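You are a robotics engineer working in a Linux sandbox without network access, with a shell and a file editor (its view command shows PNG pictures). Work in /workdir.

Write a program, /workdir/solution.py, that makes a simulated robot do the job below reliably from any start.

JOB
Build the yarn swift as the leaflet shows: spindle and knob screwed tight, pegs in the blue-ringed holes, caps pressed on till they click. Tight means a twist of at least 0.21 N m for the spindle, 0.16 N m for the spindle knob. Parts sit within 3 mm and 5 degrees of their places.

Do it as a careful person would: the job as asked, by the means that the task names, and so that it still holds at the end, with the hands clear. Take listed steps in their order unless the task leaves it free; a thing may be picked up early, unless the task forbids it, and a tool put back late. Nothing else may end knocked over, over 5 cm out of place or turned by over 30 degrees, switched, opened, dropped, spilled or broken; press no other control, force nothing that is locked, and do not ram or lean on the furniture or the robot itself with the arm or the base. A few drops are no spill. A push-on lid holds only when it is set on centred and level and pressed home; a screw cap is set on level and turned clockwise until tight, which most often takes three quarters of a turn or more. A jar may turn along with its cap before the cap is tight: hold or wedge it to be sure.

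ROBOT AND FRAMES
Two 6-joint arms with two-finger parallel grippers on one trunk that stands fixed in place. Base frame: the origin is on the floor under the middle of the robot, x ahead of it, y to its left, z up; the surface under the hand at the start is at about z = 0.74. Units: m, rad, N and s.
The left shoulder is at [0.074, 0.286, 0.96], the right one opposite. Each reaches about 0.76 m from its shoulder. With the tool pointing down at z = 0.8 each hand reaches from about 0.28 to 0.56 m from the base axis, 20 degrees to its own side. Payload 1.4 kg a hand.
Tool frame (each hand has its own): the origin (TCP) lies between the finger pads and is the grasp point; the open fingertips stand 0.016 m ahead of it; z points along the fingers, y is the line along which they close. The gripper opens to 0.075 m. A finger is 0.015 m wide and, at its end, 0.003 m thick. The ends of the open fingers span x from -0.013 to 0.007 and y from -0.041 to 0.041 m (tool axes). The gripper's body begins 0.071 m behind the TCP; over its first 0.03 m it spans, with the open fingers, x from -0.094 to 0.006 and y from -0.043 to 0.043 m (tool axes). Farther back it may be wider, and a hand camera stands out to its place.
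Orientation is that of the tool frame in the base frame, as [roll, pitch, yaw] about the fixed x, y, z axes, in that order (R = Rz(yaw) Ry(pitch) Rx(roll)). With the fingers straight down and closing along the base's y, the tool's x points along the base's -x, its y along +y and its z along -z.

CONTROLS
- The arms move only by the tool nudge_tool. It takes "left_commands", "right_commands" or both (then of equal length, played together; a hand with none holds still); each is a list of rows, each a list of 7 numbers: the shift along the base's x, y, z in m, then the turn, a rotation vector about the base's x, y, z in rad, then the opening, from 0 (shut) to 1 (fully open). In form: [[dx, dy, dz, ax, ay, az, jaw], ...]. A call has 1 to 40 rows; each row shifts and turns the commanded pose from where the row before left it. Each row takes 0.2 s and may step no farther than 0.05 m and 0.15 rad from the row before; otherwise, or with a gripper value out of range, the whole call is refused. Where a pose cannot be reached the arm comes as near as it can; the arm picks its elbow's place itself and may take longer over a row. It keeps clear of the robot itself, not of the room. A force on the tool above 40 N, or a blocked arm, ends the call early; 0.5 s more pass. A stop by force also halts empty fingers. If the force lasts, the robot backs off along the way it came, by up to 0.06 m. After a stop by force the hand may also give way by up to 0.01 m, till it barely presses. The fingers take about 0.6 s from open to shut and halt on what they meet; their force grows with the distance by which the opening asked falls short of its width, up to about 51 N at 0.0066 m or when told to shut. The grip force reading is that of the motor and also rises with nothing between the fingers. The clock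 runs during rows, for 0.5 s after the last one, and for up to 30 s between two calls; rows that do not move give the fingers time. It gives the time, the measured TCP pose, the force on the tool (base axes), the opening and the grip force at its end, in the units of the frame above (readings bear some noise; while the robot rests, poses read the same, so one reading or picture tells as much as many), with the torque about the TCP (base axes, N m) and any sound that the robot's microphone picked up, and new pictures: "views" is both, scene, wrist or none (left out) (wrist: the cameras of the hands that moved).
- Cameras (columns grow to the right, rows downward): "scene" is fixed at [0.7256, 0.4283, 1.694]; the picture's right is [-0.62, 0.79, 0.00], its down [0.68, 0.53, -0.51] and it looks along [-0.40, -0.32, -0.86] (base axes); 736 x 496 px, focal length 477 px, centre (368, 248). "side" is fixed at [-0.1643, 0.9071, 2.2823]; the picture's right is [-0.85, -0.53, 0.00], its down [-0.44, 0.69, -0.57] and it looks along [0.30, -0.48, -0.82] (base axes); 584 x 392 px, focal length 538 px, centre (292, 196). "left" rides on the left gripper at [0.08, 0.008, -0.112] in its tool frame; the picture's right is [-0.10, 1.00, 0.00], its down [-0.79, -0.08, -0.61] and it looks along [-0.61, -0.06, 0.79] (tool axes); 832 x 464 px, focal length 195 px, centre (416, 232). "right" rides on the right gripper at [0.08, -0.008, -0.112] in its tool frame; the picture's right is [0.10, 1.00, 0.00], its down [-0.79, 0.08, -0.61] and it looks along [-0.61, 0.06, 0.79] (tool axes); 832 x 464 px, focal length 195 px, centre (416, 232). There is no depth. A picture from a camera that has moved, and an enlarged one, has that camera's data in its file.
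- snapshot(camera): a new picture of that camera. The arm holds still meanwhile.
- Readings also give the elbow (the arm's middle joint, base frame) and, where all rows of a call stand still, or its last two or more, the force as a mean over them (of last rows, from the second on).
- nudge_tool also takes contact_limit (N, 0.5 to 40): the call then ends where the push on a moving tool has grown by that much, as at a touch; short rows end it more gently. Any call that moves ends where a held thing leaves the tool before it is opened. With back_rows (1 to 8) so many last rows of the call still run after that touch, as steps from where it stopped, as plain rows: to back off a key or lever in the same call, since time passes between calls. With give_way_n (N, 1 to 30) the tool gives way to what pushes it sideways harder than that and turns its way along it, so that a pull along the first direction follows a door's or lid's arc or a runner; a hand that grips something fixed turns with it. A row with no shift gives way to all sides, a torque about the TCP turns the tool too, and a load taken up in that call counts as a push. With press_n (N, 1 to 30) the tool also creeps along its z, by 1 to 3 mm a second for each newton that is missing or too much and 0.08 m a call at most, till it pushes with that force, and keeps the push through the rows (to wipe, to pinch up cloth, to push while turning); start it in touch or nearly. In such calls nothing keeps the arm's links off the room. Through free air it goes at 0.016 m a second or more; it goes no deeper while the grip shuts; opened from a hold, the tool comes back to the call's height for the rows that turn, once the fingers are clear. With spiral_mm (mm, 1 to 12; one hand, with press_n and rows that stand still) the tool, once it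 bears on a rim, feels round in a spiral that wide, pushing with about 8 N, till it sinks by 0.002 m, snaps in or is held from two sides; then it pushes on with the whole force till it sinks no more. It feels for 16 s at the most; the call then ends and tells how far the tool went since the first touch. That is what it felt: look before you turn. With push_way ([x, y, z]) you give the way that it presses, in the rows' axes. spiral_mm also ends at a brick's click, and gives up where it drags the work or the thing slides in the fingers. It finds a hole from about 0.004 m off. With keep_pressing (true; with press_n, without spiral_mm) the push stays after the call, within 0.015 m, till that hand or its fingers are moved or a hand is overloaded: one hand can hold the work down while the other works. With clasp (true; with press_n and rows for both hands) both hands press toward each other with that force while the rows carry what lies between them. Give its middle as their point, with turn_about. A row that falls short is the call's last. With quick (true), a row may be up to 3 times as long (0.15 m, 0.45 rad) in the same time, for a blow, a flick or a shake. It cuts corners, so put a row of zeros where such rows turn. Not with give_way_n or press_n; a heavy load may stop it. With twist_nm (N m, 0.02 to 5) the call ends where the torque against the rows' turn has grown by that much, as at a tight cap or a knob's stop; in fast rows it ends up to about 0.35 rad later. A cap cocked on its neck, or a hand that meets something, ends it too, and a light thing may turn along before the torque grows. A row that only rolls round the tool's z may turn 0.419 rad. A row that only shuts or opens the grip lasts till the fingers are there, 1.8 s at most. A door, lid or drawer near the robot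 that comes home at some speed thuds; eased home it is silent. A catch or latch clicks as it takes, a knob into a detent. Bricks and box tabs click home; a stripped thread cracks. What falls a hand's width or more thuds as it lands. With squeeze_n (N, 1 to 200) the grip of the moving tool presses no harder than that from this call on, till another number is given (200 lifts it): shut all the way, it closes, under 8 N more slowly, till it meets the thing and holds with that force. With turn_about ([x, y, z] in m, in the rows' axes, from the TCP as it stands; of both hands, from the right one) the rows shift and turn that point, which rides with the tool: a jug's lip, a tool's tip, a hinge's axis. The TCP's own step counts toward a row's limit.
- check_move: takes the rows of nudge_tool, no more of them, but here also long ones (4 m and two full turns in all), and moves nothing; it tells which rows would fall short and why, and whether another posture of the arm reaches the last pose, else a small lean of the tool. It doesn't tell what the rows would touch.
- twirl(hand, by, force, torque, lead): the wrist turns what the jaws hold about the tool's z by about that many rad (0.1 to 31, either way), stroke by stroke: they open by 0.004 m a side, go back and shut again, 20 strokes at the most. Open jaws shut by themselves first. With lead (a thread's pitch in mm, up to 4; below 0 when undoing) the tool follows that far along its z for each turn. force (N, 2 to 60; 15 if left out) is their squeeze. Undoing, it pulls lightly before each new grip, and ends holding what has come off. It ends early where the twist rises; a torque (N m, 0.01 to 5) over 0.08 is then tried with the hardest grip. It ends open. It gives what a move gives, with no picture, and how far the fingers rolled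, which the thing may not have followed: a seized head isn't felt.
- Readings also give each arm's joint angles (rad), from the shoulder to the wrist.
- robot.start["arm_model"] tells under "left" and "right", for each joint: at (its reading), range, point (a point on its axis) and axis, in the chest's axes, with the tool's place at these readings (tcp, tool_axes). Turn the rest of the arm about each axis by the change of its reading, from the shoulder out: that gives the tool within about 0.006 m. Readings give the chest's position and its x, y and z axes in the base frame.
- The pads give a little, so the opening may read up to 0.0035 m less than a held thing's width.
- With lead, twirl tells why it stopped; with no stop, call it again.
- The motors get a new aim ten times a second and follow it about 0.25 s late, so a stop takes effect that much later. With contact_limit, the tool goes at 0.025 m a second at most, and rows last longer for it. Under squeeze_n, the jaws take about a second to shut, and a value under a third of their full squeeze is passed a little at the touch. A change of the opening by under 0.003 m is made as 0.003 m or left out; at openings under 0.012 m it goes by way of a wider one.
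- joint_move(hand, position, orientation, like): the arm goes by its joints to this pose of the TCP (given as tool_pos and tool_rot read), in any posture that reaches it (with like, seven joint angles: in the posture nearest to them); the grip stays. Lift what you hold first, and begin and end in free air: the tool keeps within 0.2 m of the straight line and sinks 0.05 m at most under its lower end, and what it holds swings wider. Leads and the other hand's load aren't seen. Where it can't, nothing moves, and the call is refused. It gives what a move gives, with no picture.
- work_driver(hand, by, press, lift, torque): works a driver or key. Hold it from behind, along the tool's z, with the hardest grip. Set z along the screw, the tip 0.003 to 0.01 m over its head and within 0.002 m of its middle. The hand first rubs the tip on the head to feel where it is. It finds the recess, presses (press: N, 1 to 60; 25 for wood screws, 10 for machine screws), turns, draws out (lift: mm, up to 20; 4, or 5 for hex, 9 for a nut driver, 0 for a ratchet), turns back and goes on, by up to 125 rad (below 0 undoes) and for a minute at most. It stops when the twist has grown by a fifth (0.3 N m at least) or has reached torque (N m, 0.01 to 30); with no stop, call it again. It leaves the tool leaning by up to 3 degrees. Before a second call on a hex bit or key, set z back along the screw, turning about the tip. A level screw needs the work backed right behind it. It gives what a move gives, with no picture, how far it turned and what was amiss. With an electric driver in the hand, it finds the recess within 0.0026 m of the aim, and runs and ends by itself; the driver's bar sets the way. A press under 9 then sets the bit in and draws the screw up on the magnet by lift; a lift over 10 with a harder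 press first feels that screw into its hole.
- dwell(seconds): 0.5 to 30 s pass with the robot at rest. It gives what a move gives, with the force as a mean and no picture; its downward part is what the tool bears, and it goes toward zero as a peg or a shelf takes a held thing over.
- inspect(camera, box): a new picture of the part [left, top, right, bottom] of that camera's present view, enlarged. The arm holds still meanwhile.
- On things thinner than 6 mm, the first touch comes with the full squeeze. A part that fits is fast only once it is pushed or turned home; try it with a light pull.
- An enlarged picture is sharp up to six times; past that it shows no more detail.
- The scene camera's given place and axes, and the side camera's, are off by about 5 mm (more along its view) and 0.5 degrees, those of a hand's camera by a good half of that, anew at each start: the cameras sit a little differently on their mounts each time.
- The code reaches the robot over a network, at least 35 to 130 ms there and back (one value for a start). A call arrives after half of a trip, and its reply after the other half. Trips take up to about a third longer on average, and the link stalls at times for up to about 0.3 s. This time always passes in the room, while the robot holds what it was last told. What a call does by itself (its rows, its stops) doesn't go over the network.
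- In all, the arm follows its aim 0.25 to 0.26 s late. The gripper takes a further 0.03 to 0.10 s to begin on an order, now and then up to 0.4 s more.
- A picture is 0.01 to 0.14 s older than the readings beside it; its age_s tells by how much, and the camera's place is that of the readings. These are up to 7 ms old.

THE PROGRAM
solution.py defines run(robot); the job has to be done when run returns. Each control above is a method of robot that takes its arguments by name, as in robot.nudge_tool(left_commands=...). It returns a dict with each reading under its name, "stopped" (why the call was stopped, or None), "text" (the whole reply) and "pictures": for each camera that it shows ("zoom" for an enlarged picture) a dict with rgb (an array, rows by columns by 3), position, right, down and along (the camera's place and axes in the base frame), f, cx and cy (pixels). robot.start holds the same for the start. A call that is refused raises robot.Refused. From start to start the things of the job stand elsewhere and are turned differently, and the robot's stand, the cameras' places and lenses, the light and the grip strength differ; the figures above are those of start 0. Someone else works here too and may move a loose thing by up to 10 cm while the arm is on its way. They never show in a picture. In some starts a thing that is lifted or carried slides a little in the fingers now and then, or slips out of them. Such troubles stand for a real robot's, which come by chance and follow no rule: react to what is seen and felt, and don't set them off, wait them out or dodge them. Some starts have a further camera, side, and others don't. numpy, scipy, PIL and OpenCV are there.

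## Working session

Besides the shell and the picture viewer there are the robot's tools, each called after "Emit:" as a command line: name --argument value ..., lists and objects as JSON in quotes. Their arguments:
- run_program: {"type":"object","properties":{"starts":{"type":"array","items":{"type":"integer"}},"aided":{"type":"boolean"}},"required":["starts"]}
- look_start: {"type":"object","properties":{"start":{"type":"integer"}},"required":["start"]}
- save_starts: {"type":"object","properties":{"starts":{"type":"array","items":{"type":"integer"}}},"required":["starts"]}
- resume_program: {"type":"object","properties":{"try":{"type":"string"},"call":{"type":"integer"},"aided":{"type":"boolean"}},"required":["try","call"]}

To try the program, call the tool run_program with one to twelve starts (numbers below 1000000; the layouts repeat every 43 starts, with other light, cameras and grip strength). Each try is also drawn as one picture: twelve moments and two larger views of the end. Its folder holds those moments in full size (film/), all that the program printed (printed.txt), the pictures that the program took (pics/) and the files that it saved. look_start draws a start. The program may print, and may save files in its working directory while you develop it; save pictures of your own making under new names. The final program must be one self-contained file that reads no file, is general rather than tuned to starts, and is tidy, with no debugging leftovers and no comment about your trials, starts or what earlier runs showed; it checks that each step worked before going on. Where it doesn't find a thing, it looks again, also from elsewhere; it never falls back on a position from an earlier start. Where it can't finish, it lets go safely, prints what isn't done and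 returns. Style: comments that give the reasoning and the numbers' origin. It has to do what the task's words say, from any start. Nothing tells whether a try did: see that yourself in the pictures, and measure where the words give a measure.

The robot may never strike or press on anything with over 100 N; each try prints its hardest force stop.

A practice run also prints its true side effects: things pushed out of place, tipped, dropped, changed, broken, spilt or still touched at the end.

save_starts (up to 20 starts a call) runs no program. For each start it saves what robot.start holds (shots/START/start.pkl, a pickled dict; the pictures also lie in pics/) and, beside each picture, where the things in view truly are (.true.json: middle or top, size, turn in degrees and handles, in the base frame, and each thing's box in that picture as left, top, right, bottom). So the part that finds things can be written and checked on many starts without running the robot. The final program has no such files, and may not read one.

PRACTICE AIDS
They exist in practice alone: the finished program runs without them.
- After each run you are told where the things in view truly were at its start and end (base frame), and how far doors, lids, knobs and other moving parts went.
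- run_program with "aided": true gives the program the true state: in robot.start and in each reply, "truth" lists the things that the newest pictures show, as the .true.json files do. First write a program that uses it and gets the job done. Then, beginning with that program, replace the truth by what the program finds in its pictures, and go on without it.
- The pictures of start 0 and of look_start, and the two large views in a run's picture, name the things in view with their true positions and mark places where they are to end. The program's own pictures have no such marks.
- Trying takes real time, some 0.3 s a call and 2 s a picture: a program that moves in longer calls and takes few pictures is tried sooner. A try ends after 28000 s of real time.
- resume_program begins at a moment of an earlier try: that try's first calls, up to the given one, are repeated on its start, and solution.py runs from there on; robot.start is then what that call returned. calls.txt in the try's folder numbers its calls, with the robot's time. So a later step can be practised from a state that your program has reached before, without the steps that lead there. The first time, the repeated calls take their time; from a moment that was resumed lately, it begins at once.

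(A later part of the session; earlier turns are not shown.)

```bash
cd /workdir && cat src/e_arm.py src/f_search.py
```

```text
# ---------------------------------------------------------------- an arm, and where it truly is

# The ways in which an arm differs from its readings, as slices of one error vector: each joint's
# zero, the pose of the arm's foot, the camera on its mount, each joint's backlash, and what is left
# over at one resting place. A Kalman filter learns them from every picture of the hand's camera.
ZEROS, FOOT, MOUNT, BACKLASH, PASSING = (slice(i, i + 6) for i in range(0, 30, 6))
ERROR_SPREAD = np.r_[np.array([1.5, 1.5, 1.5, 3, 2, 3]) * DEG, [10 * MM] * 3, [1 * DEG] * 3,
                     [1.5 * MM] * 3, [0.3 * DEG] * 3, [0.1 * DEG] * 6, [0.07 * DEG] * 6]
# Each joint is a spring (N m / rad) with dry friction, which stops it this far short of its aim.
# Both follow from how far the readings trail the command, in free air and against the table.
STIFFNESS = np.array([80, 80, 80, 10, 10, 10])
FRICTION = np.array([0.18, 0.5, 0.38, 0.32, 0.4, 0.28]) * DEG
FULL_OPENING = 0.075


class Arm:
    def __init__(self, robot, side):
        self.robot, self.side = robot, side
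        start = robot.start
        self.chest = pose(start["chest position"], np.array(start["chest axes"]).T)
        self.foot = self.chest @ pose([0.06, 0.3 if side == "left" else -0.3, 0])
        self.mirror = np.ones(6) if side == "left" else np.array([-1, 1, 1, 1, -1, -1])
        self.error, self.doubt = np.zeros(30), np.diag(ERROR_SPREAD ** 2)
        self.q = self.read_joints(start)
        self.mount = inv(self.foot @ forward(self.q)) @ camera_pose(start["pictures"][side])
        self.aim, self.way, self.opening = self.q.copy(), np.zeros(6), FULL_OPENING
        self.camera = Body(side + " camera")
        self.hand = Body(side + " hand", parent=self.camera)
        self.held, self.sounds, self.mishaps = None, "", []
        self.take_in(start)

    # ---- readings

    def read_joints(self, reply):
        turn = Rotation.from_euler("xyz", reply[self.side + "_tool_rot"]).as_matrix()
        return inverse(inv(self.foot) @ pose(reply[self.side + "_tool_pos"], turn))

    def take_in(self, reply):
        q = self.read_joints(reply)
        moved, self.q, self.reply = q - self.q, q, reply
        self.way = np.clip(self.way + moved / (0.15 * DEG), -1, 1)
        keep = np.ones(30)
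        keep[PASSING] = np.exp(-np.abs(moved) / (1.5 * DEG))
        self.error *= keep
        self.doubt = self.doubt * np.outer(keep, keep) + np.diag((1 - keep ** 2) * ERROR_SPREAD ** 2)
        self.doubt[ZEROS, ZEROS] += np.eye(6) * (0.05 * DEG) ** 2 * norm(moved)
        self.width = reply[self.side + "_grip_width"]
        self.sounds += "".join(line for line in reply["text"].splitlines() if line.startswith("heard"))
        self.hand.shape = hand_shape(round(self.width / MM))
        self.place_bodies()

    def true_tcp(self, q, error=None):
        error = self.error if error is None else error
        return stepped(self.foot, error[FOOT]) @ forward(q + error[ZEROS] - error[BACKLASH] * self.way + error[PASSING])

    def true_camera(self, error):
        return self.true_tcp(self.q, error) @ stepped(self.mount, error[MOUNT])

    def place_bodies(self):
        T = self.true_camera(self.error)
        self.rates = np.array([step_between(T, self.true_camera(self.error + 1e-5 * e)) for e in np.eye(30)]).T / 1e-5
        self.camera.put(T, self.rates @ self.doubt @ self.rates.T + spread(0.1, 0.1, 0.02, 0.02))
        self.hand.put(self.true_tcp(self.q))
        self.expected = T, self.camera.cov

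    def learn(self):
        """Take over what a fit has made of the camera's pose."""
        T, cov = self.expected
        gain = self.doubt @ self.rates.T @ np.linalg.inv(cov)
        self.error = self.error + gain @ step_between(T, self.camera.T)
        self.doubt = self.doubt - gain @ (cov - self.camera.cov) @ gain.T
        self.place_bodies()

    def joints_for(self, T):
        """The readings at which the TCP is truly at T."""
        error = self.error
        return inverse(inv(stepped(self.foot, error[FOOT])) @ T) - error[ZEROS] + error[BACKLASH] * self.way - error[PASSING]

    @property
    def grasp(self):
        """The hand's pose in the frame of what it holds."""
        return inv(self.held.T) @ self.hand.T

    def outline(self, q, opening=None):
        """The hand, wrist, forearm and upper arm as bodies, at these readings."""
        hand = Body("hand", hand_shape(round((self.width if opening is None else opening) / MM)), self.true_tcp(q))
        joints = apply(stepped(self.foot, self.error[FOOT]), skeleton(q + self.error[ZEROS]))
        across = self.foot[:3, :3] @ rot(Z * (q + self.error[ZEROS])[0]) @ Y
        links = [Body("link", shape, pose(a, np.c_[np.cross(across, along), across, along]))
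                 for shape, a, along in zip(LINK_SHAPES, joints, unit(np.diff(joints, axis=0)))]
        return [hand, *links[::-1]]

    # ---- moving

    def spring(self, q, force, point, torque=np.zeros(3)):
        """How far the aim must lie past q to exert this force, at this point of the tool frame, and torque."""
        T = forward(q) @ pose(point)
        rates = np.array([step_between(T, forward(q + 1e-5 * e) @ pose(point)) for e in np.eye(6)]) / 1e-5
        return rates @ np.r_[force, torque] / STIFFNESS

    def sag(self, q):
        if self.held is None:
            return np.zeros(6)
        return self.spring(q, Z * self.held.shape.weight, apply(inv(self.grasp), self.held.shape.middle))

    def send(self, aims):
        """Take the commanded pose through these joint angles, one row for each."""
        for first in range(0, len(aims), 40):
            poses = [self.foot @ forward(q) for q in [self.aim, *aims[first:first + 40]]]
            rows = [[*map(float, step_between(a, b)), self.opening / FULL_OPENING] for a, b in zip(poses, poses[1:])]
            try:
                self.take_in(self.robot.nudge_tool(**{self.side + "_commands": rows}))
            except self.robot.Refused as refusal:
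                raise Trouble(f"a move was refused: {refusal}") from None
            self.aim = self.q if self.reply["stopped"] else aims[first:first + 40][-1]
            if self.held and self.width < 0.005:
                raise Lost(self.held)
            if self.reply["stopped"] or ("leant on" in self.reply["text"] and not self.near_mishap()):
                self.mishaps.append(self.q)
                raise Trouble(f"the {self.side} arm met something: {self.reply['stopped'] or 'it leant on it'}")

    def near_mishap(self):
        """Whether the arm is still on its way out from its last mishap."""
        return any(norm(self.q - q) < 0.3 for q in self.mishaps[-1:])

    def run(self, path, pace):
        """Take the aim through a path of joint angles, in rows of up to 0.04 m and 0.13 rad at full pace."""
        aims = [self.aim]
        for q in path:
            start = aims[-1]
            poses = [forward(start + (q - start) * share) for share in np.linspace(0, 1, 7)]
            steps = [step_between(a, b) for a, b in zip(poses, poses[1:])]
            count = int(6 * max(max(norm(step[:3]) / 0.04, norm(step[3:]) / 0.13) for step in steps) / pace) + 1
            aims += [start + (q - start) * (i + 1) / count for i in range(count)]
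        self.send(aims[1:])

    def steer(self, path, pace=1.0, press=None):
        """Take the readings through a path: each joint is aimed past its goal by its sag and friction.

        With press, it is aimed farther still, so that the held part bears down with so many newtons.
        """
        aims, last = [], self.q
        lag = np.clip(self.aim - self.q - self.sag(self.q), -FRICTION, FRICTION)
        for q in path:
            share = np.clip((q - last) / (0.15 * DEG), -1, 1)
            lag = lag + np.abs(share) * (np.sign(share) * FRICTION - lag)
            aims.append(q + self.sag(q) + lag + (self.spring(q, -Z * press, self.working_point) if press else 0))
            last = q
        self.run(aims, pace)
        if press is None:
            # What is still amiss in free air shows where the command really stands; sticking scatters by 0.15 degrees.
            amiss = self.q - last
            if norm((forward(self.q) - forward(last))[:3, 3]) > 0.008: print("AMISS", off(forward(self.q), forward(last)))  #dbg
            self.aim = self.aim + 0.7 * amiss - 0.6 * amiss.clip(-0.15 * DEG, 0.15 * DEG)

    @property
    def working_point(self):
        return inv(self.grasp)[:3, 3] if self.held else np.zeros(3)

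    def line(self, T, pace=0.5, press=None):
        """Move the TCP straight to its true pose T."""
        step = step_between(self.hand.T, T)
        count = int(max(norm(step[:3]) / 0.02, norm(step[3:]) / 0.1)) + 1
        path = [self.joints_for(stepped(self.hand.T, step * (i + 1) / count)) for i in range(count)]
        self.steer(path, pace, press)

    def rise(self, height):
        """Lift what is held, or draw the fingers off, by as much of this height as the arm reaches."""
        for share in (1, 0.7, 0.4):
            T = shifted(self.hand.T, Z * height * share) if self.held else backed_off(self.hand.T, height * share)
            if slack(self.joints_for(T)) > -0.02:
                return self.line(T)

    def jaws(self, opening):
        self.opening = float(np.clip(opening, 0, FULL_OPENING))
        self.send([self.aim] * 2)


# ---------------------------------------------------------------- finding things anywhere in a picture

TABLE_TOP = 0.74
# The tilts (degrees) at which each part comes to rest on a flat top, or leans on the edge of a plate.
TILTS = {SPINDLE: (0, 105), KNOB: (0, 52, 90, 180), BUSH: (0, 20), CAP: (0, 25, 90, 180), PEG: (90,),
         **dict.fromkeys((PALE_FOOT, DARK_FOOT, PALE_ARM, DARK_ARM), (0, 30, -30, 90, -90, 180))}


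class Evidence:
    """For each pixel, at half size: how much better a colour would suit it than what is known to lie there.

    Once the table is known, the room beyond it doesn't count.
    """

    def __init__(self, picture, things):
        self.picture = picture
        width, height = picture.size // 2
        tones = tones_of(cv2.resize(picture.rgb[:height * 2, :width * 2], (width, height), interpolation=cv2.INTER_AREA))
        tones = tones.reshape(-1, 3)
        self.rays = picture.rays(np.stack(np.meshgrid(np.arange(width), np.arange(height)), -1).reshape(-1, 2) * 2 + 1)
        self.depth, owner, _, known, _ = trace(things + picture.robot, picture.camera.p, self.rays)

        # Exposure and colour cast differ from picture to picture; the mat and the grey plates tell them.
        leeway = np.c_[np.full(len(PALETTE), 0.22), 0.04 + 0.22 * np.abs(PALETTE[:, 1:])].astype(np.float32)
        presumed = np.where(owner < 0, COLOUR["mat"] if not things else -1, known)
        offset = tones - PALETTE[presumed]
        plain = np.isin(presumed, [COLOUR["mat"], COLOUR["grey"]]) & (np.abs(offset / leeway[presumed])[:, 1:] < 1.7).all(1)
        palette = PALETTE + (np.median(offset[plain], 0) if plain.sum() > 50 else np.median(offset[:, 0]) * X)
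        burnt_out = tones_of(np.full(3, 255))
        palette[palette[:, 0] > burnt_out[0]] = burnt_out
        self.cost = np.stack([np.log1p(np.square((tones - colour) / room) @ np.full(3, 1 / 3, np.float32))
                              for colour, room in zip(palette.astype(np.float32), leeway)], 1)
        self.unknown = self.cost.min(1) + 1
        self.standing = np.minimum(self.unknown, np.where(owner < 0, np.inf, self.cost[np.arange(len(known)), known]))
        self.depth[(owner >= len(things)) | ((known < 0) & bool(things))] = 0

    def add(self, body):
        depth, _, _, known, _ = trace([body], self.picture.camera.p, self.rays)
        nearer = np.flatnonzero(depth < self.depth)
        self.depth[nearer] = depth[nearer] * (known[nearer] >= 0)
        self.standing[nearer] = np.minimum(self.unknown[nearer], self.cost[nearer, known[nearer]])

    def at(self, points, colours):
        """The gain at these points, from -0.5 to 1, and whether they would be seen."""
        picture = self.picture
        seen = apply(inv(picture.camera.T).astype(np.float32), points.astype(np.float32))
        width, height = picture.size // 2
        scale = np.float32(picture.f / 2) / np.maximum(seen[..., 2], 1e-3)
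        column, row = ((seen[..., i] * scale + np.float32(picture.centre[i] / 2)).astype(np.int32) for i in (0, 1))
        inside = (column > 0) & (column < width) & (row > 0) & (row < height)
        index = (row * width + column) * inside
        inside &= np.sqrt(np.square(seen) @ np.ones(3, np.float32)) < self.depth[index] + 0.004
        return np.clip(self.standing[index] - self.cost[index, colours], -0.5, 1) * inside, inside


def support(views, points, colours):
    """How well the views bear out these colours at each row of points: each view adds 1 at best."""
    return np.sum([view.at(points, colours)[0].mean(-1) for view in views], 0)


def yaws(first, last, step):
    return np.array([rot(Z * a * DEG) for a in np.arange(first, last + 0.1, step)])


def likely_poses(views, shape, turns, floors, count, random):
    """Distinct poses in which the shape, turned in one of these ways and on one of these floors, suits the views."""
    points, colours = shape.filling
    points = points - shape.bulk
    step = np.clip(np.sort(shape.high - shape.low)[1] / 3, 0.006, 0.05)
    grid = np.stack(np.meshgrid(np.arange(0.1, 1.0, step), np.arange(-0.8, 0.8, step)), -1).reshape(-1, 2)
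    heights = -((shape.corners - shape.bulk) @ turns.transpose(0, 2, 1))[..., 2].min(1)

    # Only places near the shape's main colour are worth trying in every turn.
    places = np.vstack([np.c_[grid, np.full(len(grid), floor)] for floor in floors])
    around = random.normal(0, step, (12, 3)) * [1, 1, 0] + Z * heights.mean()
    promise = np.sum([view.at(places[:, None] + around, np.bincount(colours).argmax())[0].clip(0).sum(1) for view in views], 0)
    places = places[np.argsort(-promise)[:max(300, 200000 // (len(turns) * 60))]]
    middles = np.vstack([places + Z * height for height in heights])
    scores = np.concatenate([support(views, places[:, None] + Z * height + points[:60] @ turn.T, colours[:60])
                             for turn, height in zip(turns, heights)])

    # Each of the best is bettered by drawing poses round it, ever closer, and taking the mean of the best.
    poses = []
    for _ in range(4 * count):
        if len(poses) == count or scores.max() <= 0:
            break
        middle, turn = middles[scores.argmax()], turns[scores.argmax() // len(places)]
        first = middle
        for size in (1, 0.8, 0.5, 0.3, 0.15):
            tries = middle + random.normal(0, size * (shape.high - shape.low) / 6, (60, 3)) @ turn.T * [1, 1, 0]
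            spins = Rotation.from_rotvec(random.normal(0, size * 0.05, (60, 1)) * Z).as_matrix() @ turn
            top = np.argsort(-support(views, tries[:, None] + points @ spins.transpose(0, 2, 1), colours))[:6]
            middle, turn = tries[top].mean(0), Rotation.from_matrix(spins[top]).mean().as_matrix()
        for place in (first, middle):
            scores[np.all(np.abs((middles - place) @ turn) < (shape.high - shape.low) / 3 + step, 1)] = 0
        if all(norm(apply(T, shape.bulk) - middle) > 0.015 for T in poses):
            poses.append(pose(middle - turn @ shape.bulk, turn))
    return poses


def other_poses(shape, T):
    """Other poses in which a thing may rest where it was seen: tilted any way if round, rolled or slid along if a bar."""
    if shape.is_round:
        turns = [turn @ rot(Y * tilt * DEG) for tilt in TILTS[shape] for turn in yaws(0, 330 if tilt % 180 else 0, 30)]
    else:
        turns = [T[:3, :3] @ rot(X * roll * DEG) for roll in TILTS.get(shape, (0,))]
    slides = np.arange(-0.105, 0.11, 0.015) if shape in TILTS and not shape.is_round else []
    return [pose(apply(T, shape.bulk) - turn @ shape.bulk, turn) for turn in turns] + [T @ pose(X * slide) for slide in slides]


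def gaps_under(points, things):
    """How high each point is over the table, a plate or a bar of the swift."""
    eye = points.mean(0) + 10 * Z
    floors = [thing for thing in things if thing.shape in (TABLE, RACK, REST)
              or (thing.goal and not thing.shape.is_round and thing.middle[2] < points[:, 2].min())]
    return np.minimum(trace(floors, eye, unit(points - eye))[0] - np.linalg.norm(points - eye, axis=1), points[:, 2] - TABLE_TOP)


def resting(body, things):
    """The body's pose at rest, and how sure that is: flat if it is then borne all round, else let down as it is."""
    if not 40 * DEG < angle(body.axis, Z) < 140 * DEG:
        T = turned(body.T, swing(body.axis, Z * np.sign(body.axis[2])), body.middle)
        points = apply(T, body.shape.points)
        points = points[points[:, 2] < points[:, 2].min() + 0.1 * MM]
        gaps = gaps_under(points, things)
        borne = (points - body.middle)[gaps < gaps.min() + 1 * MM]
        around = np.sort(np.arctan2(borne[:, 1], borne[:, 0]))
        if np.diff(around, append=around[0] + 2 * np.pi).max() < 178 * DEG:
            return shifted(T, -Z * gaps.min()), spread(5, 0.7, 0.3, 3)
    return shifted(body.T, -Z * gaps_under(apply(body.T, body.shape.points), things).min()), spread(5, 0.7, 2, 3)


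def overlap(a, b):
    """The share of one body's bulk that lies inside another."""
    points = apply(inv(b.T) @ a.T, a.shape.filling[0])
    return np.mean(np.any([solid.height(points).max(1) < 0 for solid in b.shape.solids], 0))


def settle(pictures, shape, T, cov, things):
    """The pose near T in which the shape's edges suit the pictures best: their matched share, and a body there."""
    def fitted(start, pictures, reaches, cov=cov):
        trial = Body("trial", shape, start, cov=cov)
        share, count = fit(pictures, [trial], [trial], things + [trial], reaches)[trial]
        # Few edges prove little, a part seldom lies on its side or its back, and it never sinks into the table.
        seldom = angle(trial.axis, Z) > (135 if shape in (SPINDLE, KNOB, PEG) else 60) * DEG
        sunk = max(0, TABLE_TOP - apply(trial.T, shape.corners)[:, 2].min() - 0.03 * shape.radius)
        return share * count / (count + 10) * (0.75 if seldom else 1) / (1 + (sunk / 0.01) ** 2), trial

    def sharpness(picture):
        distance = max(0.05, (T[:3, 3] - picture.camera.p) @ picture.camera.axis)
        return picture.holds(picture.project(T[:3, 3])) * picture.f / distance

    def share(trial):
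        return trial[0]

    reaches = (8, 4, 2, 1) if shape.is_round else (40, 20, 10, 5, 2)
    best = fitted(T, pictures, reaches)
    if best[0] < (0.75 if shape in TILTS else 0.6):
        nearest = sorted(pictures, key=sharpness)[-3:]
        starts = other_poses(shape, T if shape.is_round else best[1].T)
        trials = sorted((fitted(start, nearest, (8, 4)) for start in starts), key=share)
        other = max((fitted(trial.T, pictures, reaches[-4:]) for _, trial in trials[-4:]), key=share)
        best = other if other[0] > best[0] + 0.04 else best
    if shape in TILTS:
        T, cov = resting(best[1], things)
        trial = fitted(T, pictures, reaches[-3:], cov)
        best = trial if trial[0] > best[0] - 0.12 and T[2, 3] > best[1].p[2] - 0.02 else best
    return best


def find(bench, views, bodies):
    """Seek bodies of one colour anywhere in the views, and give them the places that suit them best together."""
    options = {}
    for shape in dict.fromkeys(body.shape for body in bodies):
        if shape.is_round:
            turns = yaws(0, 170, 10) @ rot(Y * 90 * DEG) if shape is PEG else yaws(0, 0, 1)
            tops = {round(bar.p[2] + bar.shape.solids[0].corners[:, 2].max(), 2) for bar in bench.things if bar.goal and not bar.shape.is_round}
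            floors, cov = [TABLE_TOP, TABLE_TOP + RACK_PLATE, *tops], spread(6, 6, 15, 15)
        elif shape in TILTS:
            turns, floors, cov = yaws(0, 175, 5), [TABLE_TOP, TABLE_TOP + REST.high[2]], spread(25, 8, 8, 4)
        else:
            turns, floors, cov = yaws(-30, 30, 5), [TABLE_TOP], spread(25, 0.3, 0.1, 4)
        options[shape] = [(0.1, None)]
        for T in likely_poses(views, shape, turns, floors, 2 + len(bodies), bench.random):
            share, trial = settle([view.picture for view in views], shape, T, cov, bench.things)
            points, colours = shape.filling
            gain, seen = np.sum([np.mean(view.at(apply(trial.T, points), colours), 1) for view in views], 0)
            if max(overlap(trial, body) for body in bench.things) < 0.3 or shape not in TILTS:
                options[shape].append((share * np.sqrt(max(0, gain) / (seen + 0.3)), trial))

    @functools.cache
    def apart(a, b):
        return None in (a, b) or max(overlap(a, b), overlap(b, a)) < 0.15

    choices = [choice for choice in itertools.product(*(options[body.shape] for body in bodies))
               if all(apart(a, b) for (_, a), (_, b) in itertools.combinations(choice, 2))]
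    for body, (_, trial) in zip(bodies, max(choices, key=lambda choice: sum(score for score, _ in choice))):
        if trial:
            body.put(trial.T, trial.cov + spread(2, 0.5, 0.2, 0.5))
            body.play = trial.play
            bench.things.append(body)
            for view in views:
                view.add(body)
```

```bash
cd /workdir && cat src/g_bench.py src/h_survey.py
```

```text
# ---------------------------------------------------------------- looking and moving about the table

def clearance(movers, obstacle, enough):
    """The least distance between the movers and an obstacle, up to enough."""
    for mover in movers:
        if norm(mover.middle - obstacle.middle) - mover.shape.radius - obstacle.shape.radius < enough:
            T = inv(obstacle.T) @ mover.T
            enough = obstacle.shape.gap(apply(T, mover.shape.points), enough)
            enough = mover.shape.gap(apply(inv(T), obstacle.shape.points), enough) if enough > 0 else enough
    return enough


def room(movers, obstacles, enough):
    for obstacle in obstacles:
        enough = clearance(movers, obstacle, enough)
        if enough <= 0:
            break
    return enough


class Bench:
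    """The arms and all that is known of the things on the table."""

    def __init__(self, robot):
        self.robot = robot
        self.left, self.right = self.arms = Arm(robot, "left"), Arm(robot, "right")
        self.stand = Body("stand", STAND, self.left.chest)
        self.cameras = {name: Body(name, T=camera_pose(data), cov=spread(6, 6, 0.6, 0.6))
                        for name, data in robot.start["pictures"].items()} | {arm.side: arm.camera for arm in self.arms}
        self.things = []
        self.random = np.random.default_rng(0)

    def other(self, arm):
        return self.left if arm is self.right else self.right

    def picture(self, name, box=None):
        """A new picture from a hand's camera or a fixed one, whole or of an enlarged part."""
        if box is None:
            data = self.robot.snapshot(camera=name)["pictures"][name]
        else:
            data = self.robot.inspect(camera=name, box=box)["pictures"]["zoom"]
        robot = [self.stand]
        for arm in self.arms:
            robot += arm.outline(arm.q)[:3] if arm.side == name else arm.outline(arm.q)
            if arm.side == name:
                robot[-3].attach(arm.camera)
        return Picture(data, self.cameras[name], robot)

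    def obstacles(self, arm, but=()):
        return [body for body in self.things if not any(body.rides_on(gone) for gone in (arm.camera, *but))] + [self.stand]

    def zoom(self, name, wide, points, margin):
        """An enlarged picture of the points and a margin (m) round them, or None if they are out of view."""
        pixels = wide.project(points)
        border = margin * wide.f / max(0.05, (np.mean(points, 0) - wide.camera.p) @ wide.camera.axis)
        low, high = pixels.min(0) - border, pixels.max(0) + border
        half = wide.size / 2 * np.clip(np.max((high - low) / wide.size), 1 / 6, 1)
        centre = np.clip((low + high) / 2, half, wide.size - half)
        return self.picture(name, [int(v) for v in (*(centre - half), *(centre + half))]) if wide.holds((low + high) / 2) else None

    def share(self, matches, body):
        """The matched share of a body and what can't spin on it; 1 if too little of them is in view to tell."""
        shares, counts = np.array([match for thing, match in matches.items()
                                   if thing is body or (thing.parent is body and thing.shape is not PALE_ARM)]).T
        return shares @ counts / counts.sum() if counts.sum() > (10 if body.shape.is_round else 40) else 1.0

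    def reseat(self, arm, pictures, body):
        """Try the ways in which a body may have gone far and still match in part.

        It may pivot or slide in the fingers, the cross may spin, and the base may be moved along a foot.
        Another pose is taken only if it matches clearly better than the present one.
        """
        if body is arm.held:
            turns = range(-90, 91, 15) if body.shape.is_round else range(-24, 25, 8)
            slides = [0] if body.shape.radius < 0.05 else [-0.02, 0, 0.02]
            starts = [turned(body.T @ pose((Z if body.shape.is_round else X) * slide), rot(arm.hand.T[:3, 1] * turn * DEG), apply(arm.hand.T, PAD))
                      for turn in turns for slide in slides]
            cov = 4 * body.play
        elif body.shape is PALE_ARM:
            starts, cov = [body.T @ pose(R=rot(Z * turn * DEG)) for turn in range(-90, 90, 9)], spread(0.3, 0.3, 0.5, 5)
        elif body.shape is PALE_FOOT:
            starts, cov = [body.T @ pose(way * slide) for way in (X, Y) for slide in np.arange(-0.1, 0.11, 0.02)], spread(10, 0.3, 0.1, 3)
        else:
            return
        fitted, trials = [thing for thing in self.things if thing.rides_on(body)], []
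        for T in [body.T, *starts]:
            body.put(T, cov)
            matches = fit(pictures, fitted, [body], self.things, (12, 6, 3, 1.5))
            trials.append((sum((share - (0.5 if trials else 0.4)) * count for share, count in matches.values()), body.local))
        body.local = max(trials, key=lambda trial: trial[0])[1]

    def look(self, arm, at, points):
        """Measure the hand's true pose and these bodies' poses in one fit, with the points enlarged.

        Where a body matches badly, the search is widened. Returns each body's matched share.
        """
        pictures = [self.picture(arm.side)]
        pictures += filter(None, [self.zoom(arm.side, pictures[0], np.atleast_2d(points), 0.03)])
        former, poor = [body.local for body in at], []
        for reaches in ((6, 3, 1.5, 0.8), (20, 12, 6, 3, 1.5, 0.8)):
            arm.place_bodies()
            for body, local in zip(at, former):
                body.local = local
            for body in at:
                if body in poor:
                    self.reseat(arm, pictures, body)
                body.cov = body.play
            matches = fit(pictures, self.things, [arm.camera, *at], self.things, reaches)
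            shares = {body: self.share(matches, body) for body in at}
            poor = [body for body in at if shares[body] < (0.7 if body is arm.held or body.shape is PALE_FOOT else 0.55)]
            shot(pictures, self.things, self.things, "look")  #dbg
            print(" ".join(f"{b.name} {shares[b]:.2f}/{matches[b][1]}" for b in at if shares[b] < 0.7 or b is arm.held), end=" ")  #dbg
            if not poor:
                break
        arm.learn()
        return shares

    def travel(self, arm, goal):
        """Bring the arm to these readings by a way that keeps it and its load 15 mm from all else, or 5 mm at a pinch."""
        obstacles = self.obstacles(arm) + self.other(arm).outline(self.other(arm).q)
        load = [(body.shape, inv(arm.hand.T) @ body.T) for body in self.things if body.rides_on(arm.camera)]
        levers = np.array([0.55, 0.55, 0.45, 0.3, 0.25, 0.25 if load else 0.13])

        def room_at(q, enough):
            movers = arm.outline(q)[:3]
            return room(movers + [Body("load", shape, movers[0].T @ T) for shape, T in load], obstacles, enough)

        def raised(q, height):
            # Where straight up is out of reach, the whole arm is lifted about its shoulder.
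            above = np.clip(arm.joints_for(shifted(arm.true_tcp(q), Z * height)), LOWEST + 0.1, HIGHEST - 0.1)
            return above if slack(above) > 0 else q - np.eye(6)[1] * height / levers[1]

        def detours():
            yield []
            for height in (0.03, 0.06, 0.1, 0.15):
                yield [raised(arm.q, height), raised(goal, height)]
            yield [raised(arm.q, 0.06), PARKED * arm.mirror, raised(goal, 0.06)]
            for _ in range(100):
                heights = self.random.uniform(0, 0.15, 3)
                between = arm.q + (goal - arm.q) * self.random.uniform(0, 1, 6) + self.random.normal(0, 0.2, 6)
                yield [raised(arm.q, heights[0]), raised(between, heights[1]), raised(goal, heights[2])]

        # Where the way begins or ends close to something, the margin starts from there and grows after 4 cm.
        ends = [(q, room_at(q, 0.015) - 2 * MM) for q in (arm.q, goal)]
        for margin, growth in ((0.015, 0.15), (0.009, 0.08), (0.005, 0.03)):
            for vias in detours():
                path = [arm.q, *vias, goal]
                steps = np.vstack([np.linspace(a, b, int(norm((b - a) * levers) / 0.015) + 2) for a, b in zip(path, path[1:])])
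                margins = np.min([gap + growth * (np.linalg.norm((steps - q) * levers, axis=1) - 0.04).clip(0) for q, gap in ends], 0)
                if all(slack(q) > -0.04 for q in vias) and all(
                        room_at(steps[i], 0.016) >= min(margins[i], margin) for i in self.random.permutation(len(steps))):
                    arm.steer(path[1:], 0.8 if load else 1.0)
                    return
        raise Trouble(f"no free way for the {arm.side} arm")


# ---------------------------------------------------------------- the survey

# Readings of the left arm (the right one mirrors them): folded out of the way, and four views that
# cover its half of the table from 0.2 m above the pegs and turn every joint.
PARKED = np.array([1.0, -0.25, 2.0, 1.25, 0, 0])
VIEWS = np.array([[0.0, -0.25, 1.85, 1.2, 0, 0], [0.15, 0.3, 1.45, 1.2, 0.3, 1.5],
                  [-0.2, 0.25, 1.55, 1.25, -0.3, -1.5], [-0.8, 0.0, 1.75, 0.9, 0, 0.6]])


class Kit:
    """The parts of the swift, and the other things on the table."""

    def __init__(self):
        self.pale_foot, self.dark_foot = Body("pale foot", PALE_FOOT), Body("dark foot", DARK_FOOT)
        self.pale_arm, self.dark_arm = Body("pale arm", PALE_ARM), Body("dark arm", DARK_ARM)
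        self.spindle, self.bush, self.knob = Body("spindle", SPINDLE), Body("bush", BUSH), Body("knob", KNOB)
        self.pegs, self.caps = [Body("peg", PEG) for _ in range(4)], [Body("cap", CAP) for _ in range(4)]
        self.rack, self.rest, self.leaflet = Body("rack", FULL_RACK), Body("rest", REST), Body("leaflet", LEAFLET)


def park(bench, arm):
    if norm(arm.q - PARKED * arm.mirror) > 0.05:
        bench.travel(arm, PARKED * arm.mirror)


def find_table(picture):
    """The table lies where its mat takes in the most green, counted in squares of a centimetre."""
    grid = np.stack(np.meshgrid(np.arange(0, 1.4, 0.01), np.arange(-1.2, 1.2, 0.01), TABLE_TOP), -1)[:, :, 0]
    green = Evidence(picture, []).at(grid, COLOUR["mat"])[0].clip(-0.15)
    taken_in = cv2.boxFilter(green, -1, tuple(np.round(TABLE.solids[0].corners.max(0)[:2] * 200).astype(int)),
                             borderType=cv2.BORDER_CONSTANT)
    table = Body("table", TABLE, pose(grid.reshape(-1, 3)[taken_in.argmax()]), cov=spread(20, 0.3, 0.02, 0.5))
    if fit([picture], [table], [table, picture.camera], [table], (30, 15, 8, 4, 2))[table][0] < 0.3:
        raise Trouble("the table's edges weren't found")
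    return table


def tour(bench, arm, views, reaches):
    """Take a picture at each view and learn the arm's errors from it. Returns them, placed by all that was learnt."""
    stills = []
    for view in views:
        bench.travel(arm, view * arm.mirror)
        picture = bench.picture(arm.side)
        fit([picture], bench.things, [arm.camera], bench.things, reaches[2 * bool(stills):])
        arm.learn()
        stills.append((arm.q, picture.keep()))
    for q, picture in stills:
        picture.camera.put(arm.true_tcp(q) @ stepped(arm.mount, arm.error[MOUNT]), spread(4, 4, 0.6, 0.6))
    park(bench, arm)
    return [picture for _, picture in stills]


def other_views(bench, arm):
    return tour(bench, arm, VIEWS[1:] + bench.random.uniform(-0.15, 0.15, (3, 6)) * [2, 0.5, 0.5, 1, 1, 2], (12, 8, 5, 3, 2))


def find_groups(bench, pictures, groups, least):
    """Find what is missing of these groups, then fit all things and cameras together and drop the poor matches."""
    views = [Evidence(picture, bench.things) for picture in pictures]
    for group in groups:
        find(bench, views, [body for body in group if body not in bench.things])
    found = [body for group in groups for body in group if body in bench.things]
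    for picture in pictures:
        picture.camera.cov = spread(4, 4, 0.6, 0.6)
    matches = fit(pictures, bench.things, found + [picture.camera for picture in pictures], bench.things, (8, 5, 3, 2))
    print(' '.join(f'{b.name} {matches[b][0]:.2f}' for b in found))  #dbg
    for body in found:
        if matches[body][0] < least:
            bench.things.remove(body)
    return [body for group in groups for body in group if body not in bench.things]


def survey(bench, kit):
    """The table, as the scene camera sees it, is the frame in which all else is measured."""
    for arm in bench.arms:
        park(bench, arm)
    pictures = [bench.picture("scene")]
    bench.things, kit.rack.shape = [find_table(pictures[0])], FULL_RACK
    for arm in bench.arms:
        pictures += tour(bench, arm, VIEWS, (80, 50, 30, 15, 8, 4, 2))

    def find_all(groups, needless=()):
        # The second round has better placed cameras; the later ones have new views as well.
        for number, least in enumerate((0.64, 0.6, 0.5, 0.35)):
            if number > 1:
                pictures.extend(picture for arm in bench.arms for picture in other_views(bench, arm))
            missing = [body for body in find_groups(bench, pictures, groups, least) if not number or body not in needless]
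            if not missing:
                return
        raise Trouble(f"the {missing[0].name} wasn't found")

    find_all([[kit.leaflet], [kit.rack], [kit.pale_foot, kit.pale_arm], [kit.dark_foot, kit.dark_arm], [kit.rest]], [kit.rest])
    kit.rack.shape = RACK
    for peg, hole in zip(kit.pegs, RACK_HOLES):
        peg.put(kit.rack.T @ pose(hole), spread(2, 1, 2, 2))
    bench.things += kit.pegs
    find_all([kit.caps, [kit.bush], [kit.spindle, kit.knob]])
```

```bash
cd /workdir && cat src/i_plan.py src/j_hands.py
```

```text
# ---------------------------------------------------------------- choosing grips and places

@functools.cache
def grips(shape):
    """Ways to hold a part: the hand's poses in its frame, and a cost for the less firm ones.

    A round part is taken at heights (mm) on its axis. A bar is taken just beside its notch, where the fingers
    clear the bar that crosses it, or farther out if need be; 9 or 4 mm deep; from its top or from a side.
    The hand may lean about the line between its pads.
    """
    options = []
    if shape.is_round:
        heights = {SPINDLE: (10, 32), BUSH: (6,), KNOB: (16,), CAP: (10,), PEG: (80, 60)}[shape]
        for z, lean in itertools.product(heights, np.arange(-165, 181, 15) * DEG):
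            # The fingertips stay 2.8 mm short of the part's far end, on which it may be standing.
            tips = 2.8 + 7.5 * abs(np.cos(lean)) + 6 * abs(np.sin(lean))
            z = max(z, tips) if np.cos(lean) > 0 else min(z, shape.high[2] / MM - tips)
            options.append((pose(Z * z * MM, rot(Y * lean) @ DOWN), 0))
            # A part that lies by a plate's edge may leave room for the fingers only 4 mm higher up.
            if abs(np.cos(lean)) < 0.75:
                options.append((options[-1][0] @ pose(-Z * 0.004), 1.5))
    else:
        section = shape.solids[0].corners.max(0) - shape.solids[0].middle
        for (x, cost), (roll, depth), lean in itertools.product(
                ((33, 0), (-46, 0.2), (60, 0.8), (-70, 1), (-100, 2.5)), ((0, 9), (0, 4), (90, 12), (-90, 12)), np.arange(-45, 46, 15) * DEG):
            top = section[1 if roll else 2]
            z = max(top - depth * MM, (2.8 + 7.5 * np.cos(lean) + 6 * abs(np.sin(lean))) * MM - top)
            options.append((pose(Z * section[2], rot(X * roll * DEG)) @ pose([x * MM, 0, z], rot(Y * lean) @ DOWN), cost + 0.8 * (depth < 5)))
    holds, costs = np.array([pad @ pose(-PAD) for pad, _ in options]), np.array([cost for _, cost in options])
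    # Nothing but the pads may meet the part.
    free = [room([Body("hand", hand_shape(round(width_of(shape, hold) / MM) + 3), hold)], [Body("part", shape)], 0.01) > 0.5 * MM for hold in holds]
    return holds[free], costs[free]


def width_of(shape, hold):
    """How wide the part is where the pads of this hold meet it."""
    if not shape.is_round:
        return np.ptp(shape.solids[0].corners[:, np.abs(hold[:3, 1]).argmax()])
    z = apply(hold, PAD)[2]
    return 2 * max([solid.corners[:, 1].max() for solid in shape.solids
                    if solid.corners[:, 2].min() < z + 5 * MM and solid.corners[:, 2].max() > z - 5 * MM], default=0)


def spins(shape):
    """The turns about its z that leave a part as it was, clockwise from above."""
    return np.array([flat(np.zeros(3), -a) for a in np.arange(0, 360, 15 if shape.is_round else 180) * DEG])


def nearest_spin(shape, goal, T):
    """Of the poses that are as good as the goal, the one nearest to T."""
    if shape.is_round:
        return pose(goal[:3, 3], swing(T[:3, 2], goal[:3, 2]) @ T[:3, :3])
    return max(goal @ spins(shape), key=lambda option: option[:3, 0] @ T[:3, 0])


def on_mat(table, points, margin):
    return np.all(np.abs(apply(inv(table.T), points))[:, :2] < TABLE.high[:2] - margin)


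def lowest(poses, corners):
    """The lowest corner's height at each pose, given a row of poses and a set of corners for each hold."""
    return np.einsum("hsj,hcj->hsc", poses[..., 2, :3], corners).min(-1) + poses[..., 2, 3]


class Stances:
    """Hand poses of one arm, a row of them for each hold, and what each costs.

    Reach and the height above the table are worked out for all at once. Room among the obstacles, on
    the way down from rise above as well, is slow to work out, so that is done only when asked.
    """

    def __init__(self, arm, poses, costs, widths, obstacles, rise, sides=(0.004,)):
        self.arm, self.poses, self.widths, self.obstacles, self.sides = arm, poses, widths, obstacles, sides
        self.low, self.high = arm.joints_for(poses), arm.joints_for(backed_off(poses, rise))
        ease = np.minimum(slack(self.low), slack(self.high))
        corners = np.array([hand_shape(round((width + 2 * sides[-1]) / MM)).corners for width in widths])
        above = lowest(poses, corners) - TABLE_TOP
        tilt = np.arccos(np.clip(-poses[..., 2, 2], -1, 1))
        # Postures in which something went wrong are shunned.
        costs = costs + sum(3 * np.exp(-np.sum((self.low - q) ** 2, -1) / 0.3 ** 2) for q in arm.mishaps)
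        self.costs = np.where((ease > 0.06) & (above > 0.8 * MM) & (tilt < 70 * DEG),
                              costs + 0.15 / np.abs(ease) + tilt ** 2 + 0.1 * self.low[..., 5] ** 2 + 1.5 * MM / np.abs(above), np.inf)
        self.openings = np.zeros(self.costs.shape)

    def check(self, hold, spin):
        """Add the cost of a tight squeeze, with the jaws opened less widely if that helps. False if done before."""
        if self.openings[hold, spin] or self.costs[hold, spin] == np.inf:
            return False
        low, high, options = self.low[hold, spin], self.high[hold, spin], []
        for side in self.sides:
            opening, gap = min(FULL_OPENING, self.widths[hold] + 2 * side), 0.01
            for share in (0, 0.25, 0.6, 1):
                gap = gap if gap < 1 * MM else room(self.arm.outline(low + (high - low) * share, opening)[:3], self.obstacles, gap)
            options.append((4 * MM / gap - 0.4 + (self.sides[0] - side) / (3 * MM) if gap >= 1 * MM else np.inf, opening))
            if options[-1][0] < 1.3:
                break
        cost, self.openings[hold, spin] = min(options)
        self.costs[hold, spin] += cost
        return True

    def best(self, hold=0):
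        """The cheapest checked stance of a hold: its cost, the hand's pose and the opening."""
        while self.check(hold, spin := self.costs[hold].argmin()):
            pass
        return self.costs[hold, spin], self.poses[hold, spin], self.openings[hold, spin]

    def stroke(self, hold=0):
        """The longest run of neighbouring stances, up to 150 degrees, that are all free."""
        count = self.costs.shape[1]
        for spin in range(count):
            self.check(hold, spin)
        runs = [list(itertools.takewhile(lambda spin: self.costs[hold, spin] < 5, np.arange(first, first + 11) % count))
                for first in range(count)]
        return max(runs, key=lambda run: np.sum(1 / self.costs[hold, run] + 1))


class Goal:
    """Where a part is to go: a pose on a target body, and the play that it has there.

    They first touch at the height entry above that; a thread or a snap holds the part up at the height
    catch. A screw is to be tightened to twist (N m).
    """

    def __init__(self, target, local, entry=0.0, catch=0.0, twist=0.0, play=None):
        self.target, self.local, self.entry, self.catch, self.twist, self.play = target, local, entry, catch, twist, play

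    @property
    def T(self):
        return self.target.T @ self.local


class Plan:
    """The cheapest way to bring a part to its goal, setting it down on the way where one grip won't do.

    Setting down passes a part from hand to hand, turns it, or stands it up: let go within 20 degrees
    of a resting tilt, it rights itself. A bar would tip onto its side only beyond 59 degrees, so it is given 40.
    """

    def __init__(self, bench, body, goal):
        self.bench, self.body, self.shape, self.goal = bench, body, body.shape, goal
        self.holds, self.costs = grips(body.shape)
        self.obstacles = [thing for thing in bench.things if not thing.rides_on(body)] + [bench.stand]
        self.at_goal = [self.giving(arm, self.holds) for arm in bench.arms]
        self.stops = []

    def stances(self, arm, poses, costs, holds, *more):
        return Stances(arm, poses, costs, [width_of(self.shape, hold) for hold in holds], self.obstacles, *more)

    def taking(self, arm, T):
        if self.shape.is_round:
            # This spin makes one pair of the stances close their fingers level.
            T = T @ flat(np.zeros(3), np.arctan2(T[2, 1], T[2, 0]))
        poses = T @ spins(self.shape) @ self.holds[:, None]
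        askew = np.abs(poses[..., 2, 1])
        return self.stances(arm, poses, self.costs[:, None] + np.where(askew < 0.7, 3 * askew ** 2, np.inf), self.holds, 0.05, (0.007, 0.003))

    def giving(self, arm, holds):
        return self.stances(arm, self.goal.T @ spins(self.shape) @ holds[:, None], 0, holds, self.goal.entry + 0.015)

    def setting(self, arm, holds, T):
        level = T @ spins(self.shape) @ holds[:, None]
        if self.shape.is_round:
            leans = (0,) if self.shape is PEG else (0, -10, 10, -20, 20)
            options = [(level @ pose(R=rot(Y * lean * DEG)), 0.2, abs(lean) / 12) for lean in leans]
        else:
            options = [(T @ spins(self.shape) @ pose(R=rot(X * roll * DEG)) @ holds[:, None], 0.8, abs(roll) / 10) for roll in (0, -40, 40)]
        poses = np.hstack([poses for poses, _, _ in options])
        costs = np.hstack([np.where(np.abs(poses[..., 2, 1]) < askew, cost, np.inf) for poses, askew, cost in options])

        # Where the fingertips would meet the table first, the part may drop the last few millimetres.
        parts = poses @ np.linalg.inv(holds)[:, None]
        tips = np.array([hand_shape(round(width_of(self.shape, hold) / MM) + 8).corners for hold in holds])
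        bottom = parts[..., 2, 3] + (parts[..., 2, :3] @ self.shape.corners.T).min(-1)
        drop = (bottom + 2 * MM - lowest(poses, tips)).clip(0)
        poses[..., :2, 3] += T[:2, 3] - parts[..., :2, 3]
        poses[..., 2, 3] += TABLE_TOP + drop - bottom
        return self.stances(arm, poses, costs + np.where(drop < 5 * MM, drop / (2.5 * MM), np.inf), holds, 0.04)

    def add_stops(self, count):
        """Draw resting poses on the open mat, at an easy distance from one of the arms, till there are so many."""
        bench, shape = self.bench, self.shape
        tilts = {SPINDLE: (0, 0, 105), KNOB: (0, 0, 90), CAP: (0, 0, 90), PEG: (90,)}.get(shape, (0,))
        for attempt in range(3000):
            if len(self.stops) >= count:
                break
            turn = rot(Z * bench.random.uniform(0, 2 * np.pi)) @ rot(Y * bench.random.choice(tilts) * DEG)
            middle = bench.arms[attempt % 2].foot[:3, 3] + rot(Z * bench.random.uniform(-1.2, 1.2))[0] * bench.random.uniform(0.25, 0.55)
            middle[2] = TABLE_TOP - ((shape.corners - shape.middle) @ turn[2]).min()
            ghost = Body("ghost", shape, pose(middle - turn @ shape.middle, turn))
            margin = 0.05 - attempt * 1e-5
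            if on_mat(self.obstacles[0], apply(ghost.T, shape.corners), margin) and room([ghost], self.obstacles[1:], margin) >= margin:
                self.stops.append((ghost.T, [self.setting(arm, self.holds, ghost.T) for arm in bench.arms],
                                   [self.taking(arm, ghost.T) for arm in bench.arms]))

    # A route is its cost and a chain of (stances, hold): taking, setting down, taking again, ..., giving.

    def route_by(self, takings, held):
        return min(((3 + cost + routes[hold][0], [(stances, hold)] + routes[hold][1]) for stances, routes in zip(takings, held)
                    for hold, cost in enumerate(stances.costs.min(1))), key=lambda route: route[0])

    def routes(self):
        """The best routes to the goal from each arm and hold, and from each stop."""
        held = [[(cost, [(stances, hold)]) for hold, cost in enumerate(stances.costs.min(1))] for stances in self.at_goal]
        for _ in range(3):
            lying = [self.route_by(takings, held) for _, _, takings in self.stops]
            for (_, settings, _), (rest, chain) in zip(self.stops, lying):
                for stances, routes in zip(settings, held):
                    costs = stances.costs.min(1) + rest
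                    for hold in np.flatnonzero(costs < [route[0] for route in routes]):
                        routes[hold] = costs[hold], [(stances, hold)] + chain
        return held, lying

    def search(self, best_route):
        """Check the route that seems best till it stays so; where it is dear, draw more stops and try again."""
        for count, content in ((0, 10), (20, 18), (50, 28), (100, 1000)):
            self.add_stops(count)
            while True:
                cost, chain = best_route()
                if cost > content:
                    break
                if not any([stances.check(hold, stances.costs[hold].argmin()) for stances, hold in chain]):
                    print(f"plan {self.body.name} {cost:.1f} stops {len(self.stops)}", [(st.arm.side[0], h, round(angle(st.poses[h, st.costs[h].argmin()][:3, 2], -Z) / DEG), round(st.costs[h].min(), 1).item()) for st, h in chain])  #dbg
                    return chain[0]
        raise Trouble(f"no grip brings the {self.body.name} to its place")

    def first_grip(self):
        """The arm, the hand's pose and the opening with which to take the part from where it lies."""
        takings = [self.taking(arm, self.body.T) for arm in self.bench.arms]
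        stances, hold = self.search(lambda: self.route_by(takings, self.routes()[0]))
        return stances.arm, *stances.best(hold)[1:]

    def any_stop(self, arm):
        """The hand's pose at which to set down what it holds, when nothing more is to be done with it."""
        self.add_stops(30)
        cost, hand, _ = min((self.setting(arm, arm.grasp[None], T).best() for T, _, _ in self.stops), key=lambda best: best[0])
        if cost == np.inf:
            raise Trouble(f"no place to set the {self.body.name} down")
        return hand

    def next_place(self, arm):
        """For the hold that the arm really has: the hand's pose to go to, and whether that is at the goal."""
        holds = arm.grasp[None]
        giving, settings = self.giving(arm, holds), []

        def best_route():
            settings.extend(self.setting(arm, holds, T) for T, _, _ in self.stops[len(settings):])
            return min([(giving.costs.min(), [(giving, 0)])] + [
                (stances.costs.min() + rest, [(stances, 0)] + chain) for stances, (rest, chain) in zip(settings, self.routes()[1])],
                key=lambda route: route[0])

        stances, _ = self.search(best_route)
        return stances.best()[1], stances is giving


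# ---------------------------------------------------------------- taking, carrying and setting down

def examine(bench, arm, body):
    """Measure a loose part from close by. False if it isn't about where it was thought to be."""
    others = [thing for thing in bench.things if not thing.rides_on(body)]
    pictures = [bench.picture(arm.side)]
    fit(pictures, others, [arm.camera], bench.things, (10, 5, 2.5, 1.2))
    arm.learn()
    near = apply(body.T, body.shape.corners) if body.shape.is_round else body.middle[None]
    pictures += filter(None, [bench.zoom(arm.side, pictures[0], near, 0.02 if body.shape.is_round else 0.06)])
    share, trial = settle(pictures, body.shape, body.T, spread(8, 5, 10, 5), others)
    print(f"examine {body.name} {share:.2f} {off(trial.T, body.T)} tilt {angle(trial.axis, Z) / DEG:.0f}")  #dbg
    shot(pictures, [trial], others + [trial], "ex")  #dbg
    if share > 0.5:
        body.put(trial.T)
        body.play = trial.play
    return share > 0.5


def draw_back(arm):
    if norm(arm.q - PARKED * arm.mirror) > 0.05:
        arm.rise(0.05)


def seek(bench, body):
    """Find a part that has moved, with all that rides on it: in what the cameras see now, then in ever more views."""
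    print("seek", body.name)  #dbg
    for arm in bench.arms:
        draw_back(arm)
    before, play = body.T, body.play
    riders = [thing for thing in bench.things if thing.rides_on(body) and thing is not body]
    bench.things = [thing for thing in bench.things if not thing.rides_on(body)]
    if body.parent or not riders:
        body.goal = None
    body.attach(None)
    pictures = [bench.picture(arm.side).keep() for arm in bench.arms] + [bench.picture("scene")]
    for least in (0.6, 0.55, 0.45, 0.35):
        if not find_groups(bench, pictures, [[body]], least):
            if riders:
                body.put(nearest_spin(body.shape, body.T, before))
                body.play = play
                bench.things += riders
            return
        for arm in sorted(bench.arms, key=lambda arm: norm(arm.foot[:3, 3] - body.p)):
            park(bench, bench.other(arm))
            pictures += other_views(bench, arm)
    bench.things += [body, *riders]
    raise Trouble(f"the {body.name} wasn't found")


def square_up(arm):
    """The pads centre and square what they hold: it can only slide between them and turn about their line."""
    body, hand = arm.held, arm.hand.T
    across, pad = hand[:3, 1], apply(hand, PAD)
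    if body.shape.is_round:
        turn = swing(body.axis, body.axis - across * (across @ body.axis))
    else:
        turn = swing(max((*body.T[:3, 1:3].T, *-body.T[:3, 1:3].T), key=lambda face: face @ across), across)
    T = turned(body.T, turn, pad)
    body.put(shifted(T, across * (across @ (pad - apply(T, body.shape.solids[0].middle)))))
    axes, lever = arm.hand.local[:3, :3], body.local[:3, 3] - apply(arm.hand.local, PAD)
    carry = np.block([[axes, np.cross(axes.T, lever).T], [np.zeros((3, 3)), axes]])
    body.play = carry @ np.diag([2.5 * MM, 1 * MM, 2.5 * MM, 0.6 * DEG, 3 * DEG, 0.6 * DEG]) ** 2 @ carry.T


def look_in_hand(bench, arm, also=(), points=None):
    """Measure how the held part lies in the fingers, and where these other bodies are."""
    body = arm.held
    square_up(arm)
    before = body.local  #dbg
    shares = bench.look(arm, [body, *also], body.middle if points is None else points)
    print(f"in hand {off(body.local, before)}", end=" ")  #dbg
    return shares


def grip(bench, plan):
    """Close the fingers on the part. Returns the arm that holds it, or None if it lay otherwise than was thought."""
    body = plan.body
    arm, hand, opening = plan.first_grip()
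    hold = inv(body.T) @ hand
    park(bench, bench.other(arm))
    arm.opening = opening
    bench.travel(arm, arm.joints_for(backed_off(hand, 0.05)))
    for height in (0.022, 0):
        before = body.T
        if not examine(bench, arm, body):
            raise Lost(body)
        body.put(nearest_spin(body.shape, body.T, before))
        hand = body.T @ hold
        stance = plan.stances(arm, hand[None, None], 0, [hold], height + 0.02, ((opening - width_of(body.shape, hold)) / 2,))
        if norm(body.middle - apply(before, body.shape.middle)) > 0.015 or stance.best()[0] == np.inf:
            return None
        arm.line(backed_off(hand, height))
    if 1 * MM < norm(arm.hand.p - hand[:3, 3]) < 7 * MM:
        arm.line(hand)
    print(f"at grip {off(arm.hand.T, hand)}", end=" ")  #dbg
    if norm(arm.hand.p - hand[:3, 3]) < 5 * MM:
        arm.jaws(0)
    print(f"width {arm.width / MM:.1f}")  #dbg
    if arm.opening or abs(arm.width - width_of(body.shape, hold)) > 0.005:
        arm.mishaps.append(arm.joints_for(hand))
        arm.jaws(opening)
        arm.rise(0.05)
        return None
    body.attach(arm.camera)
    arm.held = body
    square_up(arm)
    return arm


def let_go(arm, target=None):
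    """Open the jaws and rise clear. The part now lies loose, or rides on the target."""
    body, side = arm.held, arm.width
    body.attach(target)
    arm.held = None
    arm.jaws(side + 0.01)
    top = apply(body.T, body.shape.corners)[:, 2].max()
    arm.rise(np.clip(top - arm.hand.p[2] + 0.03, 0.04, 0.07))


def set_down(bench, arm, hand):
    """Stand the held part on the table, with the hand at this pose."""
    body = arm.held
    bench.travel(arm, arm.joints_for(shifted(hand, Z * 0.03)))
    look_in_hand(bench, arm)
    T = hand @ inv(arm.grasp)
    if not body.shape.is_round and angle(T[:3, 2], Z) < 20 * DEG:
        hand = turned(hand, swing(T[:3, 2], Z), T[:3, 3])
    corners = np.vstack([apply(hand @ inv(arm.grasp), body.shape.corners), apply(hand, arm.hand.shape.corners) - Z * MM])
    hand = shifted(hand, Z * (TABLE_TOP - corners[:, 2].min()))
    arm.line(shifted(hand, Z * 0.006))
    arm.line(hand, 0.15, press=0.7)
    print(f"set down {off(arm.hand.T, hand)}")  #dbg
    let_go(arm)
    if angle(body.axis, Z) < 48 * DEG:
        body.put(pose([*body.p[:2], TABLE_TOP], swing(body.axis, Z) @ body.T[:3, :3]))


def clear_hands(bench):
    """Set down what the hands hold, and fold the arms out of the way."""
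    for arm in bench.arms:
        draw_back(arm)
        if arm.held:
            set_down(bench, arm, Plan(bench, arm.held, Goal(bench.things[0], np.eye(4))).any_stop(arm))
    for arm in bench.arms:
        park(bench, arm)


def fetch(bench, body, goal):
    """Bring the part to just above its goal, from wherever it is. Returns the arm that holds it."""
    if any(arm.held not in (None, body) for arm in bench.arms):
        clear_hands(bench)
    plan = Plan(bench, body, goal)
    for _ in range(12):
        arm = next((arm for arm in bench.arms if arm.held is body), None) or grip(bench, plan)
        if arm:
            arm.rise(0.05)
            look_in_hand(bench, arm)
            hand, at_goal = plan.next_place(arm)
            if at_goal:
                bench.travel(arm, arm.joints_for(shifted(hand, Z * (goal.entry + 0.015))))
                return arm
            set_down(bench, arm, hand)
    raise Trouble(f"the {body.name} couldn't be brought to its place")
```

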